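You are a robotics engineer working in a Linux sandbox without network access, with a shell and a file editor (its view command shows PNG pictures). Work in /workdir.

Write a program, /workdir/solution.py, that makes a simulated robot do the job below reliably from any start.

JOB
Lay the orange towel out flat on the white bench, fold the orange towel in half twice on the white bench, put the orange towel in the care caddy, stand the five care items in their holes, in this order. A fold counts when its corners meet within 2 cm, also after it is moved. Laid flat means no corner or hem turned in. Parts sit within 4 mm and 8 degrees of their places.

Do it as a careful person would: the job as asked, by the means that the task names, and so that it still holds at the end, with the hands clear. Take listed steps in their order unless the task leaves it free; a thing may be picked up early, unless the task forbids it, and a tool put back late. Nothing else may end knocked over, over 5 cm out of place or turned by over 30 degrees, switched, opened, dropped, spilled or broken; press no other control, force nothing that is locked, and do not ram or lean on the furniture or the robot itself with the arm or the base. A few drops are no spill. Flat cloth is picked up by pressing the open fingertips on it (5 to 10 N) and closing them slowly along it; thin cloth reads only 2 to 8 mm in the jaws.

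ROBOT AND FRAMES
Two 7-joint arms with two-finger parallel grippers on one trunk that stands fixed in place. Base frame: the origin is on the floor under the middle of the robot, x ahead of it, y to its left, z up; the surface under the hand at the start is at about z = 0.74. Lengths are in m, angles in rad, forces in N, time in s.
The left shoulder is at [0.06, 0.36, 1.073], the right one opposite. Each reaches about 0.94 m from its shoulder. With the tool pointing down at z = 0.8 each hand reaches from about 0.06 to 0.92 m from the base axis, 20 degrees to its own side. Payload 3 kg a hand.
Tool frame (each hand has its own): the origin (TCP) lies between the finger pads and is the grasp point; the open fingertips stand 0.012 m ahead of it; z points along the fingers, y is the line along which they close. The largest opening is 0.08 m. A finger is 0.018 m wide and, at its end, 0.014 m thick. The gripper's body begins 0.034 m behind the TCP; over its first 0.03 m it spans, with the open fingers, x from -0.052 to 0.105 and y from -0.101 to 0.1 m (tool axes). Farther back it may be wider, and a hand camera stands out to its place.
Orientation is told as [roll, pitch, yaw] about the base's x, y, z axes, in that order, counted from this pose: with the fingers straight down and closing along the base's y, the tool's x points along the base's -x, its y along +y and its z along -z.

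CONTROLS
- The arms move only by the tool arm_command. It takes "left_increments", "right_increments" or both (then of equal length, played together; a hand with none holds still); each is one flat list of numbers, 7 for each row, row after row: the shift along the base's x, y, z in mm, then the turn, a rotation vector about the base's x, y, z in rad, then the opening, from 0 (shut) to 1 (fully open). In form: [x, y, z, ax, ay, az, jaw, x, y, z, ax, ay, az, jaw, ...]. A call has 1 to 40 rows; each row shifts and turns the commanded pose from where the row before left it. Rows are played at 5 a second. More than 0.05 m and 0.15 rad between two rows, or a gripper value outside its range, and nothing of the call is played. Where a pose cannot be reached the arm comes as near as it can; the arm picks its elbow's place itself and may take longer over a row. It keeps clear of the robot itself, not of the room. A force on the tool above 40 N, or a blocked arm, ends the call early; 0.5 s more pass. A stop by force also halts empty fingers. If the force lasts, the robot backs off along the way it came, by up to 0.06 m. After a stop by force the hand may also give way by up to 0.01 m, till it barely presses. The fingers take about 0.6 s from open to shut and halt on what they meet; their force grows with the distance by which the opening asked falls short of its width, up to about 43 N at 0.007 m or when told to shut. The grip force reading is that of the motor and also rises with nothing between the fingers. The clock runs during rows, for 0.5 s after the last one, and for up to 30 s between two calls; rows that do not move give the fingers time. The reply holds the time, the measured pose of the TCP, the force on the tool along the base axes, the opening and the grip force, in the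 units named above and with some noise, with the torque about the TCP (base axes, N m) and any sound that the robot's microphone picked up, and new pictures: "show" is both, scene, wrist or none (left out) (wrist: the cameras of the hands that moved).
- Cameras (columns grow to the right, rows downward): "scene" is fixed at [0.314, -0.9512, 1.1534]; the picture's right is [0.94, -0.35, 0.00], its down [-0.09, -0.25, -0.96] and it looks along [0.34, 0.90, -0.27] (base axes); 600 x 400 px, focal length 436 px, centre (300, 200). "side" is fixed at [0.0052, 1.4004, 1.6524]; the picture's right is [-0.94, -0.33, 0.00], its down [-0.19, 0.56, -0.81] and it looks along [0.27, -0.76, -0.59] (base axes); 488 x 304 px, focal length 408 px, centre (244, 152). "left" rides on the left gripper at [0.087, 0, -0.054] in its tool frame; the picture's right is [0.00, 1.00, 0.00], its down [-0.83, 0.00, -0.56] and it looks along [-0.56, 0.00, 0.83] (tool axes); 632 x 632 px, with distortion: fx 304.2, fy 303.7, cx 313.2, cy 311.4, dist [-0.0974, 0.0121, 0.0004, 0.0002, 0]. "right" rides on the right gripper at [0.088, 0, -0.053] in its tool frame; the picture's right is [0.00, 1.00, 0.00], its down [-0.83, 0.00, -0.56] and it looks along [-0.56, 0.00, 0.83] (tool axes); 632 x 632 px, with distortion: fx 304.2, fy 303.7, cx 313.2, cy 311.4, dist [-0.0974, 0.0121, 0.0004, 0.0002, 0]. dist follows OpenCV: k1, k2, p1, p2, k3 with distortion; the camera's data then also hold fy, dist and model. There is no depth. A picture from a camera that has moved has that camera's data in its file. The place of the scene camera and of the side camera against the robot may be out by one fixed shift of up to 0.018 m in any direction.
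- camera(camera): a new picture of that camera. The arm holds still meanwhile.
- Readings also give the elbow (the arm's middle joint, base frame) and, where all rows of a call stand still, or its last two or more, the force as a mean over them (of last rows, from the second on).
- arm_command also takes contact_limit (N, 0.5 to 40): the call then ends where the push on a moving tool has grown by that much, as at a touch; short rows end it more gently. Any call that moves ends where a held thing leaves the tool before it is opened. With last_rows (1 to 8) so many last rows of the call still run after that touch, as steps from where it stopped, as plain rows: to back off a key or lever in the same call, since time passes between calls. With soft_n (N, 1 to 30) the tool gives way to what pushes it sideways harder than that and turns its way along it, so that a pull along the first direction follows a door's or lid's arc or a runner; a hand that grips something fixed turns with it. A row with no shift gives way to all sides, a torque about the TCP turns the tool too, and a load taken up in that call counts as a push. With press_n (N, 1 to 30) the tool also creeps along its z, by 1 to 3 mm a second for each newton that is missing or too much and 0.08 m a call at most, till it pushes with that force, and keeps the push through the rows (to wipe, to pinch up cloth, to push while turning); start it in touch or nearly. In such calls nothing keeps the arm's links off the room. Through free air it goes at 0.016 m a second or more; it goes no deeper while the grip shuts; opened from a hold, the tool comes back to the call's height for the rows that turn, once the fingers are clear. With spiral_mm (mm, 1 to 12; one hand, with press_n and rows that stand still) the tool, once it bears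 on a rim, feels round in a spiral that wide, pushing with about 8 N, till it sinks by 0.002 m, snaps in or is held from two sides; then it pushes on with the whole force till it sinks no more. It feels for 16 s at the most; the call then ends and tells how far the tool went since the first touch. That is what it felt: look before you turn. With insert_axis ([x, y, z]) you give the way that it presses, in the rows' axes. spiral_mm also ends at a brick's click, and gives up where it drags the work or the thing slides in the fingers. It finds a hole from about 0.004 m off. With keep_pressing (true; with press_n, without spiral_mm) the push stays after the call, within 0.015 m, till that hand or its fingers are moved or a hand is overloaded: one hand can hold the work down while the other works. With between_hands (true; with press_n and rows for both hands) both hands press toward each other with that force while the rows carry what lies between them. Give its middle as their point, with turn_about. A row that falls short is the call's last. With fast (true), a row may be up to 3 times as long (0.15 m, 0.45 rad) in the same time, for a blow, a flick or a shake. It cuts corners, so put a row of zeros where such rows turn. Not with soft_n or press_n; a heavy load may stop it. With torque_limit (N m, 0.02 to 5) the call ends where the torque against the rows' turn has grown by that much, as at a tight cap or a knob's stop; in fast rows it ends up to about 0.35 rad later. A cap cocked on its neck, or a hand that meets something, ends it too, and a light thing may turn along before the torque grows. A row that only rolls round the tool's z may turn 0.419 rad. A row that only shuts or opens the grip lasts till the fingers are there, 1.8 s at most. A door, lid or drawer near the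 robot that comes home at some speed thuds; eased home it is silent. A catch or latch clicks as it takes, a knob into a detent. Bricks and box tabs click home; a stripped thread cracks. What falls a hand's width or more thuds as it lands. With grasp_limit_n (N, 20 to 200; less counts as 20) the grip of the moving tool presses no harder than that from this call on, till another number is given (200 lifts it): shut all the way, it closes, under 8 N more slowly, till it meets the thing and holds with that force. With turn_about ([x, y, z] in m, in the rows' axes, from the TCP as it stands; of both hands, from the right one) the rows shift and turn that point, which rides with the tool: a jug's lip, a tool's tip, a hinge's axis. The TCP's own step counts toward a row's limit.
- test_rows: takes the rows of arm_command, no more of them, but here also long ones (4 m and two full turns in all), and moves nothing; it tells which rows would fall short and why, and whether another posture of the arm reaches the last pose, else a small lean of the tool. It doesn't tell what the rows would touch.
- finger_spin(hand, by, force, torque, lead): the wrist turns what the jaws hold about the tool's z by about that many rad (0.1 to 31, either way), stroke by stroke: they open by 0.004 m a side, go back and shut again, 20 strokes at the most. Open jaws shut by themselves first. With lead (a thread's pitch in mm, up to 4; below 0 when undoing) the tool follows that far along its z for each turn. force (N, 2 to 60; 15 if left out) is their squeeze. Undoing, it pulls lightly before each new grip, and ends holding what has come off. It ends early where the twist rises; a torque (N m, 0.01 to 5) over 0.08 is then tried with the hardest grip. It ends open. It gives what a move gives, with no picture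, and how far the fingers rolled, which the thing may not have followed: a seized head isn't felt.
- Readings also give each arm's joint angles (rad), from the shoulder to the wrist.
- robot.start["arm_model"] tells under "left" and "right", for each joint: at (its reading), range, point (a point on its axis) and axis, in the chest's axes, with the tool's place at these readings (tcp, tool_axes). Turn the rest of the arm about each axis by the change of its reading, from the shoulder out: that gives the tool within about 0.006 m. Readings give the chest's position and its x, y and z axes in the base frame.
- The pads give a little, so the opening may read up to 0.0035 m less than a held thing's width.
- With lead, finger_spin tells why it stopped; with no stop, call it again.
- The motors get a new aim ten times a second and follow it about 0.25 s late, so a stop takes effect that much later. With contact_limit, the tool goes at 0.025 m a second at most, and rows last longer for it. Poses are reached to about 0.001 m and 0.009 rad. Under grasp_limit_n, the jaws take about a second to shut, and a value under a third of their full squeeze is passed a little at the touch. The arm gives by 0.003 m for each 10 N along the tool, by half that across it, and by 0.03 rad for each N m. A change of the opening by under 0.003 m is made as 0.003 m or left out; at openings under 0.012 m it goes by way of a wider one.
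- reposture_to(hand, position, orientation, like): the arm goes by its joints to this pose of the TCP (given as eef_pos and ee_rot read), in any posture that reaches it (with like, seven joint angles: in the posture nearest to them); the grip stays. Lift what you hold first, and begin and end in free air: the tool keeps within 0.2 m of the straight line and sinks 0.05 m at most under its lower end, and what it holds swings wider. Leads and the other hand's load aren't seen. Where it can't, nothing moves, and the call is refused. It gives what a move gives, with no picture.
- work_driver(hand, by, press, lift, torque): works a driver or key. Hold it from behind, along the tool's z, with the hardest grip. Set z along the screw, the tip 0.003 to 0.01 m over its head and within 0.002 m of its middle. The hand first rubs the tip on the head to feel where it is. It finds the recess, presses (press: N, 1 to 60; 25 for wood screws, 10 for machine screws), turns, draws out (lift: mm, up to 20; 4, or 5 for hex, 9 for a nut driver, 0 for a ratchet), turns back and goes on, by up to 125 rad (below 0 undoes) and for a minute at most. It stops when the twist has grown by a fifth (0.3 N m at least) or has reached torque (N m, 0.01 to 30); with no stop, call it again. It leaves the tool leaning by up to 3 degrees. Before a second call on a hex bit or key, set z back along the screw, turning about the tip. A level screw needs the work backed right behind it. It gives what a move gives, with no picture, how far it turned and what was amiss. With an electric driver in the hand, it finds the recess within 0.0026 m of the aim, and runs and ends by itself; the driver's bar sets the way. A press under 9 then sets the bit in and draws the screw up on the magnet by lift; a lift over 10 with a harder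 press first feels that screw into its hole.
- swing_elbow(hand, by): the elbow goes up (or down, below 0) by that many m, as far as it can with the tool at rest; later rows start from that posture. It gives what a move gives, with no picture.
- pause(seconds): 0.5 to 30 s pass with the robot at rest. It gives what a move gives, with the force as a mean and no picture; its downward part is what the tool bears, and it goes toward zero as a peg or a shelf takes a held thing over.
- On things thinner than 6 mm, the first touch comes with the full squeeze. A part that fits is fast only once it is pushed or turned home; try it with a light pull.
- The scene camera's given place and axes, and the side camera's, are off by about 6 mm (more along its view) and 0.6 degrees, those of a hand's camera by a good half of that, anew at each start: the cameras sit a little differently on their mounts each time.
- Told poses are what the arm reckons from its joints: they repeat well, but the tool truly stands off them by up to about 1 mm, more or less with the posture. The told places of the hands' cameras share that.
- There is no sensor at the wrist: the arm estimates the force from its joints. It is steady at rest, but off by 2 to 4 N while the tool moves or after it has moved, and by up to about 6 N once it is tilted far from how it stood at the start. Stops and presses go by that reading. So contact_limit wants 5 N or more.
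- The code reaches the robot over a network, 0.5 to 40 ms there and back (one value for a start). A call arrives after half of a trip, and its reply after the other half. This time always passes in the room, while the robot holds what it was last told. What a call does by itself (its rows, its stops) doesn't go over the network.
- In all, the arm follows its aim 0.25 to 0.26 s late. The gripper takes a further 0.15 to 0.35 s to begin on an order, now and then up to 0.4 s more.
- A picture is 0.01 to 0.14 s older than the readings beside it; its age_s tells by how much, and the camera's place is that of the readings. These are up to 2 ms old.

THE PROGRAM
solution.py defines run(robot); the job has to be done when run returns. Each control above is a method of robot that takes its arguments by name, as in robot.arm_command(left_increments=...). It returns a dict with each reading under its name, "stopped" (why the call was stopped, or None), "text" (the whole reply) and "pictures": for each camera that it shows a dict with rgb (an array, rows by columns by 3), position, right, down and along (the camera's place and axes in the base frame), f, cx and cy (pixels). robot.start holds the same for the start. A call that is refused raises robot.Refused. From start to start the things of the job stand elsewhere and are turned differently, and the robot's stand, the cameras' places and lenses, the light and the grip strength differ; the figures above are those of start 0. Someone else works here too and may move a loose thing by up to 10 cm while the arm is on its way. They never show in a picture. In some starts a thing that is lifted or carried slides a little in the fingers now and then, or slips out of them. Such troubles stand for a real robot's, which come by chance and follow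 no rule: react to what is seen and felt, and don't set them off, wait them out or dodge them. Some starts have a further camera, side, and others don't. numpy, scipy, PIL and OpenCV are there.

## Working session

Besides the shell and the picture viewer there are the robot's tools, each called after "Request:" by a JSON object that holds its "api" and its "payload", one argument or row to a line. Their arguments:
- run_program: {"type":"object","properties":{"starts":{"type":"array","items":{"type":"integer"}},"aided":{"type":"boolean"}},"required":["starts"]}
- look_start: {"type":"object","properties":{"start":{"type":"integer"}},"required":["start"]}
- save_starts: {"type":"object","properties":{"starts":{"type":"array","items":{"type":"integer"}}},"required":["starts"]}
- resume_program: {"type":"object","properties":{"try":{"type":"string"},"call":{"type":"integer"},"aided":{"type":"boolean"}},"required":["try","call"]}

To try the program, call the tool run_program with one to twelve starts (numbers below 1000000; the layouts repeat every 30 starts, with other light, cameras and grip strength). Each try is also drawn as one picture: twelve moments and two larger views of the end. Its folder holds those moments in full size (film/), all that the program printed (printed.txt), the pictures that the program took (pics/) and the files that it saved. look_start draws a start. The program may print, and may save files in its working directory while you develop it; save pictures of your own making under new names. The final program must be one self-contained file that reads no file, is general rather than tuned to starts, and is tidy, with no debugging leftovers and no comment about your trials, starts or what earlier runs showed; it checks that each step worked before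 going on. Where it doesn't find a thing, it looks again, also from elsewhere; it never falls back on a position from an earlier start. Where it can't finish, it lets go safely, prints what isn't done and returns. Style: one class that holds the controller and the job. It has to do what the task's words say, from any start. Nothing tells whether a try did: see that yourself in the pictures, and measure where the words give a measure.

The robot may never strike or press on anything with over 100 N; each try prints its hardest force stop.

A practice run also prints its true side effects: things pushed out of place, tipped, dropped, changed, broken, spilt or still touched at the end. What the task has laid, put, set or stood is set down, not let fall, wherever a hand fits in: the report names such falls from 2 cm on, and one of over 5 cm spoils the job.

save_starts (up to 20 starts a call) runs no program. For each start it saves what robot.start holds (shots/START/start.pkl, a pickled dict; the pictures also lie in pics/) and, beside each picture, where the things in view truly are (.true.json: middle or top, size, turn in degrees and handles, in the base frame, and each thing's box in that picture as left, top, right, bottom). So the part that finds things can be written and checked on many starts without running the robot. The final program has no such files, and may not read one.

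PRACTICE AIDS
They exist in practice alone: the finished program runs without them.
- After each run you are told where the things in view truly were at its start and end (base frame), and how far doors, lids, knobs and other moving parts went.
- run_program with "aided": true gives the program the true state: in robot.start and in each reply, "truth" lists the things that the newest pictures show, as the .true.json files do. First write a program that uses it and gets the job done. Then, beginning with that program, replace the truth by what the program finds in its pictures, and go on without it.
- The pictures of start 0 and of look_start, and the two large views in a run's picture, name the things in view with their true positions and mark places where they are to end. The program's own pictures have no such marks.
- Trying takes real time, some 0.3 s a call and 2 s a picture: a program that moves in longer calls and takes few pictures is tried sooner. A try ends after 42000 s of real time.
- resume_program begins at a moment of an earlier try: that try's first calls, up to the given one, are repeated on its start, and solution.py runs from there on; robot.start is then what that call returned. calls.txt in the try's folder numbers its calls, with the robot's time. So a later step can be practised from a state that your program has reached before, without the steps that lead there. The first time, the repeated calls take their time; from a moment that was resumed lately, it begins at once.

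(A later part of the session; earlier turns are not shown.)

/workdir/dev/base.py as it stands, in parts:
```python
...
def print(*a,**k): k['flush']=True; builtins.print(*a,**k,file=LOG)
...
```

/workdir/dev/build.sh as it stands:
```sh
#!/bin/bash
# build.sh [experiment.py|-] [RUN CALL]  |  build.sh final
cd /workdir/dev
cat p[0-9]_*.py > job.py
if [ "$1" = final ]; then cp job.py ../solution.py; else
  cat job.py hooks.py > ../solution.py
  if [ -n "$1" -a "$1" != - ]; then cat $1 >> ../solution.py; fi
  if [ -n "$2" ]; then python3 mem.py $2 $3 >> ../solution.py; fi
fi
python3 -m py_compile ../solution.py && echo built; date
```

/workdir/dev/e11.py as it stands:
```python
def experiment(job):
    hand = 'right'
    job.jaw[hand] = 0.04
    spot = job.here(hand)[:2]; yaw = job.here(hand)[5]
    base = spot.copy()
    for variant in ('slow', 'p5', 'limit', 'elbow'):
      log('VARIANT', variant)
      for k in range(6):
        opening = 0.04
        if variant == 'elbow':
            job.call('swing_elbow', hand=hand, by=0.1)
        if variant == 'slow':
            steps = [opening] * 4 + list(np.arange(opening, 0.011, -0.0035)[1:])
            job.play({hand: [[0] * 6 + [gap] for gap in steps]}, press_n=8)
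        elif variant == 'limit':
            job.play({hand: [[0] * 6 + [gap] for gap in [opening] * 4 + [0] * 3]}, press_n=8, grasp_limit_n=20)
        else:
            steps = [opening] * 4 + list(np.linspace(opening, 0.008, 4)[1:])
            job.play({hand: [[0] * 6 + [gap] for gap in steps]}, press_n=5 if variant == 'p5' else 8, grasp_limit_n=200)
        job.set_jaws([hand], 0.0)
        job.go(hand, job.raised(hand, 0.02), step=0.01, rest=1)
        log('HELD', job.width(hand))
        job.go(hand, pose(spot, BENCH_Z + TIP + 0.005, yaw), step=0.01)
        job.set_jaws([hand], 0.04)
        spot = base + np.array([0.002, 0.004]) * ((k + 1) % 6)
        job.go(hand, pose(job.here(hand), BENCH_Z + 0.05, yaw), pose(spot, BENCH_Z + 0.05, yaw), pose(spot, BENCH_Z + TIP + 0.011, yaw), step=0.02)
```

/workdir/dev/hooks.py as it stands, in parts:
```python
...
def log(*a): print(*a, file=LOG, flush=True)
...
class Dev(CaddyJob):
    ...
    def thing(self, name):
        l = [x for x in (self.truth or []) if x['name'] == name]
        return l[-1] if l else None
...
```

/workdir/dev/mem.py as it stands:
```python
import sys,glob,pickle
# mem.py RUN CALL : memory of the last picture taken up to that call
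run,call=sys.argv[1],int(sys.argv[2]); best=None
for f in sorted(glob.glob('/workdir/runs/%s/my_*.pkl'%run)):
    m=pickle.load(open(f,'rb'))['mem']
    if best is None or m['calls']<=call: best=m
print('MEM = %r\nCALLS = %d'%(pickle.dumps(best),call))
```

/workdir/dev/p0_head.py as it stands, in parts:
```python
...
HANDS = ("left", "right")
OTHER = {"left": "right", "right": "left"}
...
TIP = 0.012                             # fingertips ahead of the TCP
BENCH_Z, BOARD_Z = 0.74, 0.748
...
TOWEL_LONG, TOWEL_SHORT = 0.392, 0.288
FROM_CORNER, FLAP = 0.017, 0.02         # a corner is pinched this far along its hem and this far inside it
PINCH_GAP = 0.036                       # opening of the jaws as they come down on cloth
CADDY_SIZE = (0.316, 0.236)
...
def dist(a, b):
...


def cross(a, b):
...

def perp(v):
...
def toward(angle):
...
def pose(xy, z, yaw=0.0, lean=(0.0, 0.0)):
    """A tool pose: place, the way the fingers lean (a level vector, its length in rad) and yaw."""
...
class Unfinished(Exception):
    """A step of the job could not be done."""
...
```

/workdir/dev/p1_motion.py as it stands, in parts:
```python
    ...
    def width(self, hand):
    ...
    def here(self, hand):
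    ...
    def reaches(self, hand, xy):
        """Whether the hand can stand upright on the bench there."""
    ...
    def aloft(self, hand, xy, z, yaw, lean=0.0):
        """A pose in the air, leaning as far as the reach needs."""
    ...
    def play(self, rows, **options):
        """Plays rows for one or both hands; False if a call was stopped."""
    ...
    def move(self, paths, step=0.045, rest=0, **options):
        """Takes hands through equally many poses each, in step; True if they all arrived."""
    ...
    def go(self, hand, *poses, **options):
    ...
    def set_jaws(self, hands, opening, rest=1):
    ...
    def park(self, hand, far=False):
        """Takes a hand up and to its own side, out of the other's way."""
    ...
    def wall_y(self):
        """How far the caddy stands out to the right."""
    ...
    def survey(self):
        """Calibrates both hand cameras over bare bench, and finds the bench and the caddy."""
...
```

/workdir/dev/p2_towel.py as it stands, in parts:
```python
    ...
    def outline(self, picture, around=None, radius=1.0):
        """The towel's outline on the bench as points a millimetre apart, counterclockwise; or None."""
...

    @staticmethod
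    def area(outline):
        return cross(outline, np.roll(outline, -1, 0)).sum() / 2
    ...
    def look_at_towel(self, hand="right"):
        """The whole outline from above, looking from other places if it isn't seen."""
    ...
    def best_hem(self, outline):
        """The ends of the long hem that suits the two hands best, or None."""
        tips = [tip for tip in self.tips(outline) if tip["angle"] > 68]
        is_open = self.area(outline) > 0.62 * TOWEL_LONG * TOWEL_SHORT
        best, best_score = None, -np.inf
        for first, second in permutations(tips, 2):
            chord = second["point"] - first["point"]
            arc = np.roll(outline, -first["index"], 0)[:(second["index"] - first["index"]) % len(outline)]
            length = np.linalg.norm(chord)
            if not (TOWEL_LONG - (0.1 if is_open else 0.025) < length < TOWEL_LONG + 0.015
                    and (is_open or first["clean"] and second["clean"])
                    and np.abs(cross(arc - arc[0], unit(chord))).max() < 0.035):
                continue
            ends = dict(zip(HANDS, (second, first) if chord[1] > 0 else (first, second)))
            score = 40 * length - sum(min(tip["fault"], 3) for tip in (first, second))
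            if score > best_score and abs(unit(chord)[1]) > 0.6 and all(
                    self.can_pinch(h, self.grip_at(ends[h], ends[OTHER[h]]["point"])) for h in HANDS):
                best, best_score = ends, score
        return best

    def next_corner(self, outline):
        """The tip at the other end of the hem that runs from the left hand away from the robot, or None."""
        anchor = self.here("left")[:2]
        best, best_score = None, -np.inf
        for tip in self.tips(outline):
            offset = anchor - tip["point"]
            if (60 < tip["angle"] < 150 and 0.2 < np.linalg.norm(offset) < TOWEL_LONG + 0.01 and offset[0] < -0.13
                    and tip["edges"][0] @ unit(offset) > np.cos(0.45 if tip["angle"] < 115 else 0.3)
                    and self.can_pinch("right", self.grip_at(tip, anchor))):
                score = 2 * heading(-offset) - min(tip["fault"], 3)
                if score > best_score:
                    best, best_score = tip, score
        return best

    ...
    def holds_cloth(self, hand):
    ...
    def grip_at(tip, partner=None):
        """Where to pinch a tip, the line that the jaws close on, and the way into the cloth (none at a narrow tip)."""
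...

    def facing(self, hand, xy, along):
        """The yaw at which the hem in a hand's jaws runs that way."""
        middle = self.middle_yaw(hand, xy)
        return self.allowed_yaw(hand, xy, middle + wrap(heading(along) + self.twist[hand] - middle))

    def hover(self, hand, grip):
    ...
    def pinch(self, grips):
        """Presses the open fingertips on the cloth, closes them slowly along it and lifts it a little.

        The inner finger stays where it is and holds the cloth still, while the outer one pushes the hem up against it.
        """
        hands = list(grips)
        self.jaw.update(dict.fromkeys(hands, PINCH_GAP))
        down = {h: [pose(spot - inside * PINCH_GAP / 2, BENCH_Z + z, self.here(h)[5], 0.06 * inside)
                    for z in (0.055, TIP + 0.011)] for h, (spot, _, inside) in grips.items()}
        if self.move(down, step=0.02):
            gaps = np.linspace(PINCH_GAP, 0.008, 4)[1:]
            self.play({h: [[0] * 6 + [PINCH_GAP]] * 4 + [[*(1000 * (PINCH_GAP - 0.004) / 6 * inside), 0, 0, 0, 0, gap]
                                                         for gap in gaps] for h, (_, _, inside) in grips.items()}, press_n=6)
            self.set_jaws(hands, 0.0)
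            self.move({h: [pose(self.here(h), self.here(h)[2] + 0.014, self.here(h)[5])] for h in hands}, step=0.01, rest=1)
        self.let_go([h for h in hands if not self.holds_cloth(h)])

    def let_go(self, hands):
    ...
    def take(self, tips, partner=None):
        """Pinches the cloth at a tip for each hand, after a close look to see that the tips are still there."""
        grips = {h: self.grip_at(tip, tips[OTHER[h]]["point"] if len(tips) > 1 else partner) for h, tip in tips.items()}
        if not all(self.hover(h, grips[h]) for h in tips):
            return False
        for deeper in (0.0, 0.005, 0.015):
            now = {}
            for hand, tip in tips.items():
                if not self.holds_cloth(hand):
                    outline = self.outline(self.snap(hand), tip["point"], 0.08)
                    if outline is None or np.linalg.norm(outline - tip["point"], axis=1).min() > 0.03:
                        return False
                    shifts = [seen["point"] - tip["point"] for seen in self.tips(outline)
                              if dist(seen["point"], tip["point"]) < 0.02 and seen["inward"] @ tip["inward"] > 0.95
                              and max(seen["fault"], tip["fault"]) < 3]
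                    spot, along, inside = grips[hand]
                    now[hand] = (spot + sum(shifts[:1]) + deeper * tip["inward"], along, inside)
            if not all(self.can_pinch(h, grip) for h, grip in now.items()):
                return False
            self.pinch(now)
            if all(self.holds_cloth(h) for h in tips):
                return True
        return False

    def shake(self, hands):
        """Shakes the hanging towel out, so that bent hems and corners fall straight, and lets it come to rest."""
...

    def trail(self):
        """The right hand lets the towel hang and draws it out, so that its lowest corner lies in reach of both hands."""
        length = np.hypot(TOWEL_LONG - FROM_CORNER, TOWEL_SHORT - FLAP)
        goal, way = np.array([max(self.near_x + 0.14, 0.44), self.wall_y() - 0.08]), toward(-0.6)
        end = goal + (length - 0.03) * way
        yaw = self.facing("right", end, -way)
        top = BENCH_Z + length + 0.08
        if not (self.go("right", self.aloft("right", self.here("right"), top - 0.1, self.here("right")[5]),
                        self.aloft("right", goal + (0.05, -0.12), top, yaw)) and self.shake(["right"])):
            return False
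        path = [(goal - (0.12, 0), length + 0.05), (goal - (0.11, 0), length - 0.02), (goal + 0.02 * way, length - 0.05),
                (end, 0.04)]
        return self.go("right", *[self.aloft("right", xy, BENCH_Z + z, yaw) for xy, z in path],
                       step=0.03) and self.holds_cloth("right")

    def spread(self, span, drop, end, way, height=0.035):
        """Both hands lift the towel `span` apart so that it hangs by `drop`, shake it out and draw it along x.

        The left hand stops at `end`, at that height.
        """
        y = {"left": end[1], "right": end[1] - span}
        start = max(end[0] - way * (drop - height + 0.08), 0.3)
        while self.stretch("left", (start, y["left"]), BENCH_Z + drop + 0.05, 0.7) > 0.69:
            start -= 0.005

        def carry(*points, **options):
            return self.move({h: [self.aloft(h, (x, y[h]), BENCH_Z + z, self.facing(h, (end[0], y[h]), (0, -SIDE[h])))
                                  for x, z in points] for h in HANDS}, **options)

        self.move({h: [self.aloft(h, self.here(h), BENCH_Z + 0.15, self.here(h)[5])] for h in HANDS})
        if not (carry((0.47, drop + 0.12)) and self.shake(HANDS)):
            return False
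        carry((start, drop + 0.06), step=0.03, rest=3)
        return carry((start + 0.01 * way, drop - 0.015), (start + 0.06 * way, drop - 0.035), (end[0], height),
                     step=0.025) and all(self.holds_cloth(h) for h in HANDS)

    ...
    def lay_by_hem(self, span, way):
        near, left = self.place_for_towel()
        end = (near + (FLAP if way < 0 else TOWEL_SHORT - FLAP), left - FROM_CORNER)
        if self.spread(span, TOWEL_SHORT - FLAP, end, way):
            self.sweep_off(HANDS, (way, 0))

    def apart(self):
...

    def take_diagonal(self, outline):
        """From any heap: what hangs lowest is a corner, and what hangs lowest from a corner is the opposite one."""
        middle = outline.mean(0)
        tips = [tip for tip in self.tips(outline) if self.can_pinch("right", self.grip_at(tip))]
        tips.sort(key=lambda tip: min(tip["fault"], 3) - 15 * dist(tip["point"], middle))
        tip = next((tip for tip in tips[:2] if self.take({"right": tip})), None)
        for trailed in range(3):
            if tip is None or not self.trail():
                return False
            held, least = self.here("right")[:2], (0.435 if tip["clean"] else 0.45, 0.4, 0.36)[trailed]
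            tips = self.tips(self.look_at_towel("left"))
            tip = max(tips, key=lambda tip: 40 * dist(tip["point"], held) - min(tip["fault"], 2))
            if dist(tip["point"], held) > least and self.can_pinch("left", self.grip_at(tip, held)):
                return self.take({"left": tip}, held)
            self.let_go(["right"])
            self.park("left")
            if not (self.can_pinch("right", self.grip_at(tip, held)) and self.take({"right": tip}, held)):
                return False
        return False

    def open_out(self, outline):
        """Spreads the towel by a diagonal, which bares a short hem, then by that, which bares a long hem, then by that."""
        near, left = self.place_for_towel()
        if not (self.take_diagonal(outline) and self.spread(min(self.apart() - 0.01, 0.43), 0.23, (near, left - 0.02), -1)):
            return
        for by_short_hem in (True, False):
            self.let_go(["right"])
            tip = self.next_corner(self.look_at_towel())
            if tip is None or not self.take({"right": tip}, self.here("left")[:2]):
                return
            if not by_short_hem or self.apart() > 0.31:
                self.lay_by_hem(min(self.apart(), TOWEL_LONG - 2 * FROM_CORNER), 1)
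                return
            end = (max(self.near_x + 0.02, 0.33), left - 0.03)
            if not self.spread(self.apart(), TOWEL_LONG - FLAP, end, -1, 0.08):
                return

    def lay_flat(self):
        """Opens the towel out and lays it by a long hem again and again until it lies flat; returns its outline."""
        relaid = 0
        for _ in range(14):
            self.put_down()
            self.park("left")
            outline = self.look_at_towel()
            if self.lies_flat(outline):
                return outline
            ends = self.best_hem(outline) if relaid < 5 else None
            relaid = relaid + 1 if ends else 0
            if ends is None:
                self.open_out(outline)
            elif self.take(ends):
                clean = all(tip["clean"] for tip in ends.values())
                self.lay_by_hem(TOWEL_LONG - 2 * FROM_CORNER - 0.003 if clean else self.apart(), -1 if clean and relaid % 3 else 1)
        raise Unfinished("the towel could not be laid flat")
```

```bash
cd /workdir/dev; python3 - <<'E'
s=open('p2_towel.py').read()
a=s.index('    @staticmethod\n    def grip_at'); b=s.index('    def facing(')
s=s[:a]+'''    def grip_at(self, hand, tip, partner=None):
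        """How a hand can pinch a tip, or None: the spot, the line that the jaws close on, and the way into the cloth.

        A corner is taken by the hem that runs to the partner if there is room, a narrow tip by its middle.
        """
        grips = [(tip["point"] + 0.028 * tip["inward"], tip["inward"], np.zeros(2))]
        if tip["angle"] > 68:
            merits = tip["lengths"] if partner is None else [edge @ (partner - tip["point"]) for edge in tip["edges"]]
            first = int(np.argmax(merits))
            grips = []
            for along, sign in ((tip["edges"][first], 1), (tip["edges"][1 - first], -1)):
                inside = perp(along) * np.sign(perp(along) @ tip["inward"])
                grips.append((tip["point"] + FROM_CORNER * along + FLAP * inside, sign * along, inside))
        return next((grip for grip in grips if self.can_pinch(hand, grip)), None)

    def can_pinch(self, hand, grip):
        """Whether the hand gets there, with both fingers on the bench and clear of the caddy."""
        spot, along, inside = grip
        for side in (-1, 1):
            finger = spot - inside * PINCH_GAP / 2 + side * (PINCH_GAP / 2 + 0.022) * perp(along)
            offset = finger - self.caddy["middle"]
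            local = np.abs([offset @ self.caddy["along"], cross(self.caddy["along"], offset)])
            if (local < np.divide(CADDY_SIZE, 2) + 0.018).all():
                return False
        return self.reaches(hand, spot) and spot[0] > self.near_x + 0.01 and spot[1] > self.right_y + 0.005

'''+s[b:]
s=s.replace('''self.can_pinch(h, self.grip_at(ends[h], ends[OTHER[h]]["point"])) for h in HANDS)''','''self.grip_at(h, ends[h], ends[OTHER[h]]["point"]) for h in HANDS)''')
s=s.replace('''self.can_pinch("right", self.grip_at(tip, anchor))):''','''self.grip_at("right", tip, anchor)):''')
s=s.replace('''        grips = {h: self.grip_at(tip, tips[OTHER[h]]["point"] if len(tips) > 1 else partner) for h, tip in tips.items()}
        if not all(self.hover(h, grips[h]) for h in tips):''','''        grips = {h: self.grip_at(h, tip, tips[OTHER[h]]["point"] if len(tips) > 1 else partner) for h, tip in tips.items()}
        if not (all(grips.values()) and all(self.hover(h, grips[h]) for h in tips)):''')
s=s.replace('''TOWEL_LONG - (0.1 if is_open else 0.025) < length''','''TOWEL_LONG - (0.08 if is_open else 0.025) < length''')
a=s.index('    def trail(self'); b=s.index('    def spread(')
s=s[:a]+'''    def trail(self, goal):
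        """The right hand lets the towel hang and draws it out on the bench, with its lowest corner near the goal."""
        length, way = np.hypot(TOWEL_LONG, TOWEL_SHORT) - 0.015, toward(-0.55)
        end = goal + (length - 0.04) * way
        yaw = self.facing("right", end, -way)
        top = BENCH_Z + length + 0.07
        if not (self.go("right", self.aloft("right", self.here("right"), top - 0.1, self.here("right")[5]),
                        self.aloft("right", goal + (0.05, -0.08), top, yaw)) and self.shake(["right"])):
            return False
        path = [(goal - 0.12 * way, length + 0.03), (goal + 0.02 * way, length - 0.06), (end, 0.04)]
        return self.go("right", *[self.aloft("right", xy, BENCH_Z + z, yaw) for xy, z in path],
                       step=0.03) and self.holds_cloth("right")

    def lowest_corner(self):
        """Trails the held towel until the corner that hung lowest lies in reach of both hands; None if it was lost."""
        wanted = np.array([max(self.near_x + 0.13, 0.44), max(self.wall_y() - 0.12, -0.26)])
        goal = wanted
        for _ in range(3):
            if not self.trail(goal):
                return None
            held = self.here("right")[:2]
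            tip = max(self.tips(self.look_at_towel("left")), key=lambda tip: 40 * dist(tip["point"], held) - min(tip["fault"], 2))
            if all(self.grip_at(hand, tip, held) for hand in HANDS) or dist(tip["point"], held) < 0.38:
                break
            goal = goal + np.clip(wanted - tip["point"], -0.05, 0.05)
            self.park("left")
        return tip

'''+s[b:]
a=s.index('    def take_diagonal('); b=s.index('    def open_out(')
s=s[:a]+'''    def take_diagonal(self, outline):
        """From any heap: what hangs lowest is a corner, and what hangs lowest from a corner is the opposite one."""
        middle = outline.mean(0)
        tips = [tip for tip in self.tips(outline) if self.grip_at("right", tip)]
        tips.sort(key=lambda tip: min(tip["fault"], 3) - 15 * dist(tip["point"], middle))
        first = next((tip for tip in tips[:2] if self.take({"right": tip})), None)
        if first is None:
            return False
        for least in (0.435 if first["clean"] else 0.45, 0.4, 0.36):
            tip = self.lowest_corner()
            if tip is None:
                return False
            held = self.here("right")[:2]
            if dist(tip["point"], held) > least and self.grip_at("left", tip, held):
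                return self.take({"left": tip}, held)
            self.let_go(["right"])
            self.park("left")
            if not self.take({"right": tip}, held):
                return False
        return False

'''+s[b:]
s=s.replace('''        start = max(end[0] - way * (drop - height + 0.08), 0.3)''','''        start = max(end[0] - way * (drop - height + 0.07), 0.29)''')
s=s.replace('''        carry((start, drop + 0.06), step=0.03, rest=3)
        return carry((start + 0.01 * way, drop - 0.015), (start + 0.06 * way, drop - 0.035), (end[0], height),
                     step=0.025) and all(self.holds_cloth(h) for h in HANDS)''','''        carry((start, drop + 0.04), step=0.03, rest=4)
        return carry((start + 0.11 * way, drop - 0.025), (end[0], height), step=0.04) and all(
            self.holds_cloth(h) for h in HANDS)''')
s=s.replace("if self.spread(span, TOWEL_SHORT - FLAP, end, way):","if self.spread(span, TOWEL_SHORT, end, way):")
s=s.replace("0.43), 0.23, (near, left - 0.02), -1)","0.43), 0.25, (near, left - 0.02), -1)")
s=s.replace('''end = (max(self.near_x + 0.02, 0.33), left - 0.03)
            if not self.spread(self.apart(), TOWEL_LONG - FLAP, end, -1, 0.08):''','''end = (max(self.near_x + 0.02, 0.33), max(left - 0.07, -0.23))
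            if not self.spread(self.apart(), TOWEL_LONG, end, -1, 0.08):''')
s=s.replace('''                self.lay_by_hem(TOWEL_LONG - 2 * FROM_CORNER - 0.003 if clean else self.apart(), -1 if clean and relaid % 3 else 1)''','''                span = min(self.apart() + (0.015 if clean else 0.0), TOWEL_LONG - 2 * FROM_CORNER - 0.003)
                self.lay_by_hem(span, -1 if clean and relaid % 3 else 1)''')
s=s.replace("[[0] * 6 + [PINCH_GAP]] * 4","[[0] * 6 + [PINCH_GAP]] * 7").replace("press_n=6)","press_n=8)")
open('p2_towel.py','w').write(s)
E
cat > e16.py <<'E'
RNG = np.random.default_rng()
def vpinch(self, grips):
    hands = list(grips); v = int(RNG.integers(4))
    gap, inner, shift = [(0.04, 0.032, 0), (0.036, 0.02, 1), (0.046, 0.03, 1), (0.04, 0.028, 0)][v]
    self.jaw.update(dict.fromkeys(hands, gap))
    down = {h: [pose(spot + inside * (inner - FLAP - gap / 2), BENCH_Z + z, self.here(h)[5], (0.05 if v else 0) * inside)
                for z in (0.055, TIP + 0.011)] for h, (spot, _, inside) in grips.items()}
    if self.move(down, step=0.02):
        gaps = np.linspace(gap, 0.008, 4)[1:]
        closing = {h: [[*(shift * 1000 * (gap - 0.004) / 6 * inside), 0, 0, 0, 0, g] for g in gaps] for h, (_, _, inside) in grips.items()}
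        if v < 3:
            self.play({h: [[0] * 6 + [gap]] * 7 + closing[h] for h in hands}, press_n=8)
        else:
            self.play({h: [[0] * 6 + [gap]] * 7 for h in hands}, press_n=8)
            self.play({h: [[0, 0, -1.5, 0, 0, 0, gap]] + closing[h] for h in hands})
        z = {h: (self.here(h)[2] - BENCH_Z) * 1000 for h in hands}; F = {h: self.state[h + '_force'][2] for h in hands}
        self.set_jaws(hands, 0.0)
        self.move({h: [pose(self.here(h), self.here(h)[2] + 0.014, self.here(h)[5])] for h in hands}, step=0.01, rest=1)
        for h in hands: log('PINCH v%d %s %s z%.0f F%.0f w%.1f' % (v, h, 'hem' if grips[h][2].any() else 'narrow', z[h], F[h], self.width(h) * 1000))
    self.let_go([h for h in hands if not self.holds_cloth(h)])
Dev.pinch = vpinch
def experiment(job):
    job.survey()
    n = [0]; orig = Dev.look_at_towel
    def limited(self, *a):
        if self.state['time_s'] > 400: raise Unfinished('time')
        return orig(self, *a)
    Dev.look_at_towel = limited
    job.lay_flat()
    print('FLAT at', job.state['time_s'], job.thing('orange towel')['lies_open'])
E
./build.sh e16.py
```

```text
built
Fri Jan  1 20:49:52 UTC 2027
```

Request:
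{"api": "run_program", "payload": {
  "starts": [0,2,3,7,8,13,18,20],
  "aided": true
}}

```text
start 0: the program ran to its end; ended at 422 s after 175 calls; force stops 1, the hardest at 50 N; side effects: none; picture: runs/034_start0/film.png
truly, at the start (base frame, m): orange towel middle [0.44, -0.198, 0.761], its own corners [[0.451, -0.31, 0.747], [0.416, -0.243, 0.741], [0.533, -0.151, 0.754], [0.415, -0.204, 0.741]], 19% lying open; white bench top [0.64, 0.179, 0.74], turned 90.0 degrees; care caddy top [0.415, 0.154, 0.744], turned 90.0 degrees; green solution bottle middle [0.492, 0.349, 0.794], turned -90.0 degrees; mini whitener bottle middle [0.306, 0.349, 0.788], turned -90.0 degrees; round dauber brush middle [0.552, 0.349, 0.79], turned -90.0 degrees; suede eraser middle [0.428, 0.349, 0.779], turned -90.0 degrees; cedar block middle [0.366, 0.349, 0.775], turned -90.0 degrees; stock board middle [0.43, 0.349, 0.744], turned -90.0 degrees; care caddy middle [0.445, 0.154, 0.758], turned -90.0 degrees; folded grey shorts middle [0.436, 0.579, 0.764], turned -89.0 degrees; folded black shorts middle [0.428, 0.576, 0.748], turned -91.0 degrees
truly, at the end (base frame, m): orange towel middle [0.591, -0.196, 0.742], its own corners [[0.68, 0.006, 0.749], [0.444, -0.009, 0.745], [0.461, -0.402, 0.746], [0.721, -0.357, 0.766]], 89% lying open; white bench top [0.64, 0.179, 0.74], turned 90.0 degrees; care caddy top [0.415, 0.154, 0.744], turned 90.0 degrees; green solution bottle middle [0.492, 0.349, 0.794], turned -90.0 degrees; mini whitener bottle middle [0.306, 0.349, 0.788], turned -90.0 degrees; round dauber brush middle [0.552, 0.349, 0.79], turned -90.0 degrees; suede eraser middle [0.428, 0.349, 0.779], turned -90.0 degrees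; cedar block middle [0.366, 0.349, 0.775], turned -90.0 degrees; stock board middle [0.43, 0.349, 0.744], turned -90.0 degrees; care caddy middle [0.445, 0.154, 0.758], turned -90.0 degrees; folded grey shorts middle [0.436, 0.579, 0.764], turned -89.0 degrees
<run_path>.Unfinished: time

start 2: the program ran to its end; ended at 420 s after 156 calls; force stops 2, the hardest at 62 N; side effects: orange towel is still touched; picture: runs/034_start2/film.png
truly, at the start (base frame, m): orange towel middle [0.547, -0.396, 0.761], its own corners [[0.556, -0.505, 0.747], [0.524, -0.436, 0.741], [0.602, -0.331, 0.771], [0.499, -0.419, 0.741]], 24% lying open; white bench top [0.69, -0.021, 0.74], turned 90.0 degrees; care caddy top [0.465, -0.046, 0.744], turned 90.0 degrees; green solution bottle middle [0.542, 0.149, 0.794], turned -90.0 degrees; mini whitener bottle middle [0.356, 0.149, 0.788], turned -90.0 degrees; round dauber brush middle [0.602, 0.149, 0.79], turned -90.0 degrees; suede eraser middle [0.491, 0.152, 0.779], turned -153.0 degrees; cedar block middle [0.416, 0.149, 0.775], turned -90.0 degrees; stock board middle [0.48, 0.149, 0.744], turned -90.0 degrees; care caddy middle [0.495, -0.046, 0.758], turned -90.0 degrees; folded grey shorts middle [0.486, 0.379, 0.764], turned -89.0 degrees; folded black shorts middle [0.478, 0.376, 0.748], turned -91.0 degrees; blue work shorts middle [0.912, 0.333, 0.768], its own corners (two of the hem, then the upper outer ends) [[0.957, 0.286, 0.741], [0.944, 0.395, 0.741], [0.962, 0.384, 0.764], [1.0, 0.332, 0.743]], the middle of its top edge [0.919, 0.423, 0.776], 24% lying open
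truly, at the end (base frame, m): orange towel middle [0.661, -0.406, 0.755], its own corners [[0.648, -0.324, 0.741], [0.812, -0.481, 0.758], [0.612, -0.405, 0.754], [0.457, -0.393, 0.75]], 39% lying open; white bench top [0.69, -0.021, 0.74], turned 90.0 degrees; care caddy top [0.465, -0.046, 0.744], turned 90.0 degrees; green solution bottle middle [0.542, 0.149, 0.794], turned -90.0 degrees; mini whitener bottle middle [0.356, 0.149, 0.788], turned -90.0 degrees; round dauber brush middle [0.602, 0.149, 0.79], turned -90.0 degrees; suede eraser middle [0.491, 0.152, 0.779], turned -153.0 degrees; cedar block middle [0.416, 0.149, 0.775], turned -90.0 degrees; folded grey shorts middle [0.486, 0.379, 0.764], turned -89.0 degrees; folded black shorts middle [0.478, 0.376, 0.748], turned -91.0 degrees; stock board middle [0.48, 0.149, 0.744], turned -90.0 degrees
<run_path>.Unfinished: time

start 3: the program ran to its end; ended at 227 s after 94 calls; force stops 1, the hardest at 57 N; side effects: none; picture: runs/034_start3/film.png
truly, at the start (base frame, m): orange towel middle [0.416, -0.301, 0.764], its own corners [[0.49, -0.395, 0.753], [0.424, -0.368, 0.742], [0.441, -0.169, 0.741], [0.397, -0.345, 0.741]], 18% lying open; white bench top [0.64, 0.029, 0.74], turned 90.0 degrees; care caddy top [0.415, 0.004, 0.744], turned 90.0 degrees; green solution bottle middle [0.492, 0.199, 0.794], turned -90.0 degrees; mini whitener bottle middle [0.306, 0.199, 0.788], turned -90.0 degrees; round dauber brush middle [0.552, 0.199, 0.79], turned -90.0 degrees; suede eraser middle [0.441, 0.197, 0.779], turned 171.0 degrees; cedar block middle [0.366, 0.199, 0.775], turned -90.0 degrees; stock board middle [0.43, 0.199, 0.744], turned -90.0 degrees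; care caddy middle [0.445, 0.004, 0.758], turned -90.0 degrees; folded grey shorts middle [0.436, 0.429, 0.764], turned -89.0 degrees
truly, at the end (base frame, m): orange towel middle [0.52, -0.327, 0.742], its own corners [[0.664, -0.132, 0.751], [0.374, -0.134, 0.749], [0.37, -0.519, 0.741], [0.665, -0.522, 0.746]], 100% lying open; white bench top [0.64, 0.029, 0.74], turned 90.0 degrees; care caddy top [0.415, 0.004, 0.744], turned 90.0 degrees; green solution bottle middle [0.492, 0.199, 0.794], turned -90.0 degrees; mini whitener bottle middle [0.306, 0.199, 0.788], turned -90.0 degrees; round dauber brush middle [0.552, 0.199, 0.79], turned -90.0 degrees; suede eraser middle [0.441, 0.197, 0.779], turned 171.0 degrees; cedar block middle [0.366, 0.199, 0.775], turned -90.0 degrees; folded grey shorts middle [0.436, 0.429, 0.764], turned -89.0 degrees; stock board middle [0.43, 0.199, 0.744], turned -90.0 degrees; folded black shorts middle [0.428, 0.426, 0.748], turned -91.0 degrees
FLAT at 227.0 1.0

start 7: the program ran to its end; ended at 427 s after 166 calls; force stops 2, the hardest at 48 N; side effects: orange towel is still touched; picture: runs/034_start7/film.png
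truly, at the start (base frame, m): orange towel middle [0.521, -0.251, 0.764], its own corners [[0.569, -0.359, 0.744], [0.511, -0.312, 0.741], [0.572, -0.198, 0.745], [0.501, -0.292, 0.741]], 19% lying open; white bench top [0.64, 0.079, 0.74], turned 90.0 degrees; care caddy top [0.415, 0.054, 0.744], turned 90.0 degrees; green solution bottle middle [0.492, 0.249, 0.794], turned -90.0 degrees; mini whitener bottle middle [0.306, 0.249, 0.788], turned -90.0 degrees; round dauber brush middle [0.552, 0.249, 0.79], turned -90.0 degrees; suede eraser middle [0.416, 0.247, 0.779], turned 123.0 degrees; cedar block middle [0.366, 0.249, 0.775], turned -90.0 degrees; stock board middle [0.43, 0.249, 0.744], turned -90.0 degrees; care caddy middle [0.445, 0.054, 0.758], turned -90.0 degrees; folded grey shorts middle [0.436, 0.479, 0.764], turned -89.0 degrees; folded black shorts middle [0.428, 0.476, 0.748], turned -91.0 degrees
truly, at the end (base frame, m): orange towel middle [0.658, -0.301, 0.75], its own corners [[0.523, -0.191, 0.745], [0.57, -0.118, 0.762], [0.703, -0.397, 0.741], [0.85, -0.397, 0.742]], 41% lying open; white bench top [0.64, 0.079, 0.74], turned 90.0 degrees; care caddy top [0.415, 0.054, 0.744], turned 90.0 degrees; green solution bottle middle [0.492, 0.249, 0.794], turned -90.0 degrees; mini whitener bottle middle [0.306, 0.249, 0.788], turned -90.0 degrees; round dauber brush middle [0.552, 0.249, 0.79], turned -90.0 degrees; suede eraser middle [0.416, 0.247, 0.779], turned 123.0 degrees; cedar block middle [0.366, 0.249, 0.775], turned -90.0 degrees; stock board middle [0.43, 0.249, 0.744], turned -90.0 degrees; folded grey shorts middle [0.436, 0.479, 0.764], turned -89.0 degrees; folded black shorts middle [0.428, 0.476, 0.748], turned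 -91.0 degrees; care caddy middle [0.445, 0.054, 0.758], turned -90.0 degrees
<run_path>.Unfinished: time

start 8: the program ran to its end; ended at 437 s after 172 calls; force stops 1, the hardest at 44 N; side effects: orange towel is still touched; picture: runs/034_start8/film.png
truly, at the start (base frame, m): orange towel middle [0.543, -0.207, 0.761], its own corners [[0.625, -0.29, 0.753], [0.555, -0.27, 0.743], [0.586, -0.169, 0.758], [0.526, -0.26, 0.741]], 21% lying open; white bench top [0.69, 0.129, 0.74], turned 90.0 degrees; care caddy top [0.465, 0.104, 0.744], turned 90.0 degrees; green solution bottle middle [0.542, 0.299, 0.794], turned -90.0 degrees; mini whitener bottle middle [0.356, 0.299, 0.788], turned -90.0 degrees; round dauber brush middle [0.602, 0.299, 0.79], turned -90.0 degrees; suede eraser middle [0.478, 0.299, 0.779], turned -90.0 degrees; cedar block middle [0.416, 0.299, 0.775], turned -90.0 degrees; care caddy middle [0.495, 0.104, 0.758], turned -90.0 degrees; stock board middle [0.48, 0.299, 0.744], turned -90.0 degrees
truly, at the end (base frame, m): orange towel middle [0.632, -0.266, 0.755], its own corners [[0.835, -0.358, 0.771], [0.68, -0.248, 0.741], [0.486, -0.129, 0.751], [0.565, -0.215, 0.741]], 28% lying open; white bench top [0.69, 0.129, 0.74], turned 90.0 degrees; care caddy top [0.465, 0.104, 0.744], turned 90.0 degrees; green solution bottle middle [0.542, 0.299, 0.794], turned -90.0 degrees; mini whitener bottle middle [0.356, 0.299, 0.788], turned -90.0 degrees; round dauber brush middle [0.602, 0.299, 0.79], turned -90.0 degrees; suede eraser middle [0.478, 0.299, 0.779], turned -90.0 degrees; cedar block middle [0.416, 0.299, 0.775], turned -90.0 degrees; stock board middle [0.48, 0.299, 0.744], turned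 -90.0 degrees; folded grey shorts middle [0.486, 0.529, 0.764], turned -89.0 degrees; care caddy middle [0.495, 0.104, 0.758], turned -90.0 degrees; folded black shorts middle [0.478, 0.526, 0.748], turned -91.0 degrees
<run_path>.Unfinished: time

start 13: the program ran to its end; ended at 423 s after 163 calls; force stops 1, the hardest at 62 N; side effects: orange towel is still touched; picture: runs/034_start13/film.png
truly, at the start (base frame, m): orange towel middle [0.525, -0.383, 0.76], its own corners [[0.595, -0.49, 0.743], [0.531, -0.451, 0.741], [0.456, -0.201, 0.741], [0.512, -0.395, 0.741]], 28% lying open; white bench top [0.64, -0.021, 0.74], turned 90.0 degrees; care caddy top [0.415, -0.046, 0.744], turned 90.0 degrees; green solution bottle middle [0.492, 0.149, 0.794], turned -90.0 degrees; mini whitener bottle middle [0.285, 0.151, 0.788], turned 26.0 degrees; round dauber brush middle [0.552, 0.149, 0.79], turned -90.0 degrees; suede eraser middle [0.428, 0.149, 0.779], turned -90.0 degrees; cedar block middle [0.366, 0.149, 0.775], turned -90.0 degrees; stock board middle [0.43, 0.149, 0.744], turned -90.0 degrees; care caddy middle [0.445, -0.046, 0.758], turned -90.0 degrees; folded grey shorts middle [0.436, 0.379, 0.764], turned -89.0 degrees; blue work shorts middle [0.862, 0.333, 0.768], its own corners (two of the hem, then the upper outer ends) [[0.907, 0.286, 0.741], [0.894, 0.394, 0.741], [0.912, 0.384, 0.764], [0.95, 0.332, 0.743]], the middle of its top edge [0.869, 0.423, 0.776], 24% lying open; folded black shorts middle [0.428, 0.376, 0.748], turned -91.0 degrees
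truly, at the end (base frame, m): orange towel middle [0.406, -0.417, 0.746], its own corners [[0.376, -0.637, 0.722], [0.498, -0.479, 0.753], [0.338, -0.199, 0.768], [0.496, -0.356, 0.749]], 49% lying open; white bench top [0.64, -0.021, 0.74], turned 90.0 degrees; green solution bottle middle [0.492, 0.149, 0.794], turned -90.0 degrees; mini whitener bottle middle [0.285, 0.151, 0.788], turned 26.0 degrees; round dauber brush middle [0.552, 0.149, 0.79], turned -90.0 degrees; suede eraser middle [0.428, 0.149, 0.779], turned -90.0 degrees; cedar block middle [0.366, 0.149, 0.775], turned -90.0 degrees; care caddy middle [0.445, -0.046, 0.758], turned -90.0 degrees; stock board middle [0.43, 0.149, 0.744], turned -90.0 degrees
<run_path>.Unfinished: time

start 18: the program ran to its end; ended at 414 s after 181 calls; force stops 1, the hardest at 60 N; side effects: orange towel is still touched; picture: runs/034_start18/film.png
truly, at the start (base frame, m): orange towel middle [0.589, -0.186, 0.759], its own corners [[0.625, -0.29, 0.741], [0.578, -0.236, 0.741], [0.672, -0.149, 0.755], [0.528, -0.164, 0.741]], 23% lying open; white bench top [0.69, 0.179, 0.74], turned 90.0 degrees; care caddy top [0.465, 0.154, 0.744], turned 90.0 degrees; green solution bottle middle [0.542, 0.349, 0.794], turned -90.0 degrees; mini whitener bottle middle [0.356, 0.349, 0.788], turned -90.0 degrees; round dauber brush middle [0.602, 0.349, 0.79], turned -90.0 degrees; suede eraser middle [0.478, 0.349, 0.779], turned -90.0 degrees; cedar block middle [0.416, 0.349, 0.775], turned -90.0 degrees; stock board middle [0.48, 0.349, 0.744], turned -90.0 degrees; care caddy middle [0.495, 0.154, 0.758], turned -90.0 degrees; folded grey shorts middle [0.486, 0.579, 0.764],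 turned -89.0 degrees; folded black shorts middle [0.478, 0.576, 0.748], turned -91.0 degrees
truly, at the end (base frame, m): orange towel middle [0.621, -0.21, 0.751], its own corners [[0.824, -0.319, 0.768], [0.66, -0.207, 0.741], [0.439, -0.101, 0.745], [0.548, -0.197, 0.758]], 42% lying open; white bench top [0.69, 0.179, 0.74], turned 90.0 degrees; care caddy top [0.465, 0.154, 0.744], turned 90.0 degrees; green solution bottle middle [0.542, 0.349, 0.794], turned -90.0 degrees; mini whitener bottle middle [0.356, 0.349, 0.788], turned -90.0 degrees; round dauber brush middle [0.602, 0.349, 0.79], turned -90.0 degrees; suede eraser middle [0.478, 0.349, 0.779], turned -90.0 degrees; cedar block middle [0.416, 0.349, 0.775], turned -90.0 degrees; stock board middle [0.48, 0.349, 0.744], turned -90.0 degrees; care caddy middle [0.495, 0.154, 0.758], turned -90.0 degrees; folded grey shorts middle [0.486, 0.579, 0.764], turned -89.0 degrees
<run_path>.Unfinished: time

start 20: the program ran to its end; ended at 403 s after 159 calls; force stops 3, the hardest at 72 N; side effects: orange towel is still touched; picture: runs/034_start20/film.png
truly, at the start (base frame, m): orange towel middle [0.641, -0.362, 0.764], its own corners [[0.681, -0.466, 0.746], [0.619, -0.394, 0.741], [0.705, -0.286, 0.763], [0.61, -0.406, 0.741]], 19% lying open; white bench top [0.74, 0.029, 0.74], turned 90.0 degrees; care caddy top [0.515, 0.004, 0.744], turned 90.0 degrees; green solution bottle middle [0.592, 0.199, 0.794], turned -90.0 degrees; mini whitener bottle middle [0.406, 0.199, 0.788], turned -90.0 degrees; round dauber brush middle [0.652, 0.199, 0.79], turned -90.0 degrees; suede eraser middle [0.528, 0.199, 0.779], turned -90.0 degrees; cedar block middle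 [0.466, 0.199, 0.775], turned -90.0 degrees; stock board middle [0.53, 0.199, 0.744], turned -90.0 degrees; care caddy middle [0.545, 0.004, 0.758], turned -90.0 degrees; folded grey shorts middle [0.536, 0.429, 0.764], turned -89.0 degrees; folded black shorts middle [0.528, 0.426, 0.748], turned -91.0 degrees
truly, at the end (base frame, m): orange towel middle [0.453, -0.317, 0.75], its own corners [[0.357, -0.192, 0.808], [0.423, -0.451, 0.749], [0.652, -0.414, 0.745], [0.489, -0.277, 0.741]], 54% lying open; white bench top [0.74, 0.029, 0.74], turned 90.0 degrees; care caddy top [0.515, 0.004, 0.744], turned 90.0 degrees; green solution bottle middle [0.592, 0.199, 0.794], turned -90.0 degrees; mini whitener bottle middle [0.406, 0.199, 0.788], turned -90.0 degrees; round dauber brush middle [0.652, 0.199, 0.79], turned -90.0 degrees; suede eraser middle [0.528, 0.199, 0.779], turned -90.0 degrees; cedar block middle [0.466, 0.199, 0.775], turned -90.0 degrees; care caddy middle [0.545, 0.004, 0.758], turned -90.0 degrees; stock board middle [0.53, 0.199, 0.744], turned -90.0 degrees
<run_path>.Unfinished: time
```

```bash
cd /workdir/dev; for v in 0 1 2 3; do for k in hem narrow; do echo -n "v$v $k: "; cat ../runs/034*/log.txt | grep "PINCH v$v" | grep $k | awk '{printf "%s/%s ",substr($5,2),substr($7,2)}'; echo; done; done; for d in ../runs/034*; do grep -B2 "TEXT.*force" $d/log.txt | grep -E '#|TEXT' | tail -6| sed 's/   */ /g; s/\[ /[/g' | cut -c1-210 | grep -B1 TEXT | grep -v TEXT | grep -v '^--'; done; python3 seq.py 9 200 034_start0 034_start2 034_start3 034_start7
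```

```text
v0 hem: 13/2.3 14/2.6 13/2.5 14/2.0 13/2.0 14/3.8 14/3.6 14/2.4 14/1.8 14/1.8 14/1.8 14/2.6 16/3.6 15/2.9 13/2.4 21/4.3 14/2.5 14/2.5 13/2.0 14/2.5 14/3.0 14/2.2 15/2.6 14/2.2 
v0 narrow: 13/1.8 14/3.7 14/2.6 14/2.7 12/3.7 
v1 hem: 18/2.6 13/0.0 13/2.3 14/0.0 14/0.0 13/0.0 16/2.0 14/1.9 13/2.6 14/1.0 14/1.8 14/2.0 15/2.0 14/1.7 15/3.0 14/2.7 14/0.0 
v1 narrow: 13/2.2 14/2.5 15/2.6 
v2 hem: 13/1.8 13/2.0 14/2.4 15/2.4 14/2.4 13/2.4 19/0.0 16/2.9 13/2.9 13/2.6 19/3.2 14/0.0 13/2.5 13/2.5 13/2.5 18/2.5 13/3.0 
v2 narrow: 12/3.7 14/3.0 
v3 hem: 13/3.0 14/2.9 14/2.4 18/3.4 14/2.6 14/2.3 14/1.9 14/2.0 13/1.8 16/4.5 14/2.7 14/2.0 14/2.2 14/4.1 
v3 narrow: 14/3.4 14/4.0 
 #164 t=394.5 l[0.522 0.001 0.753 0.047 -0.004 -1.608] F[-1.7, -0.6, -0.4] w0.0073 g0 r[0.535 -0.347 0.753 0.033 0.006 1.862] F[0.0, -0.8, 0.3] w0.0270 g4 {'press_n': 8} Q [0.42 0.67 0.22 2.05 -0.4 0.42 -0.66] 
 #61 t=145.8 r[0.436 -0.262 0.754 0.013 -0.048 0.161] F[-0.8, -0.7, -1.0] w0.0024 g22 Q [0.33 0.37 -0.09 2.7 -0.21 0.08 0.29]
 #176 t=393.3 r[0.447 -0.292 0.754 0.043 -0.011 1.367] F[-1.0, -2.2, 1.6] w0.0291 g0 Q [0.48 0.4 -0.15 2.66 0.69 0.06 -1.71]
 #73 t=188.9 r[0.456 -0.277 0.754 0.051 0.003 1.489] F[3.1, -2.6, 2.9] w0.0292 g0 Q [0.22 0.39 -0.02 2.68 -0.03 0.02 -1.25]
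 #87 t=227.9 r[0.428 -0.334 0.754 0.035 0.004 1.733] F[-0.4, -0.9, 1.4] w0.0196 g5 {'press_n': 8} Q [-0.25 0.38 0.12 2.7 -0.92 0.04 -0.96]
 #109 t=260.4 r[0.508 -0.182 0.753 0.042 0.003 1.695] F[0.8, 1.5, -0.5] w0.0293 g0 Q [0.49 0.49 -0.09 2.43 0.14 0.18 -1.42]
 #123 t=302.8 r[0.501 -0.261 0.754 0.034 0.026 2.211] F[-0.2, 0.9, 5.1] w0.0022 g3 {'press_n': 8} Q [-0.08 0.47 0.2 2.51 -0.46 0.15 -1.66]
 #80 t=187.6 l[0.409 -0.175 0.755 0.047 0.005 -1.501] F[-0.4, -0.9, 3.3] w0.0090 g2 r[0.432 -0.527 0.754 0.043 0.008 1.67 ] F[-1.3, 0.9, 1.4] w0.0081 g3 {'press_n': 8} Q [0.56 0.84 0.45 1.8 -0.66 0.63 -0.08] [1
 #66 t=153.4 r[0.507 -0.16 0.754 0.028 0.035 2.43 ] F[1.4, -0.4, 2.4] w0.0182 g1 Q [0.07 0.52 0.26 2.39 -0.48 0.23 -1.67]
 #115 t=278.2 r[0.48 -0.123 0.754 0.047 0.019 1.95 ] F[-1.9, 0.9, 2.7] w0.0290 g0 Q [-0.14 0.59 0.51 2.36 -0.95 0.34 -0.74]
 #34 t=75.2 r[0.538 -0.163 0.754 0.043 0.014 1.854] F[1.2, -0.7, 3.8] w0.0111 g9 Q [-0.29 0.67 0.57 2.24 -0.93 0.42 -0.81]
40
```

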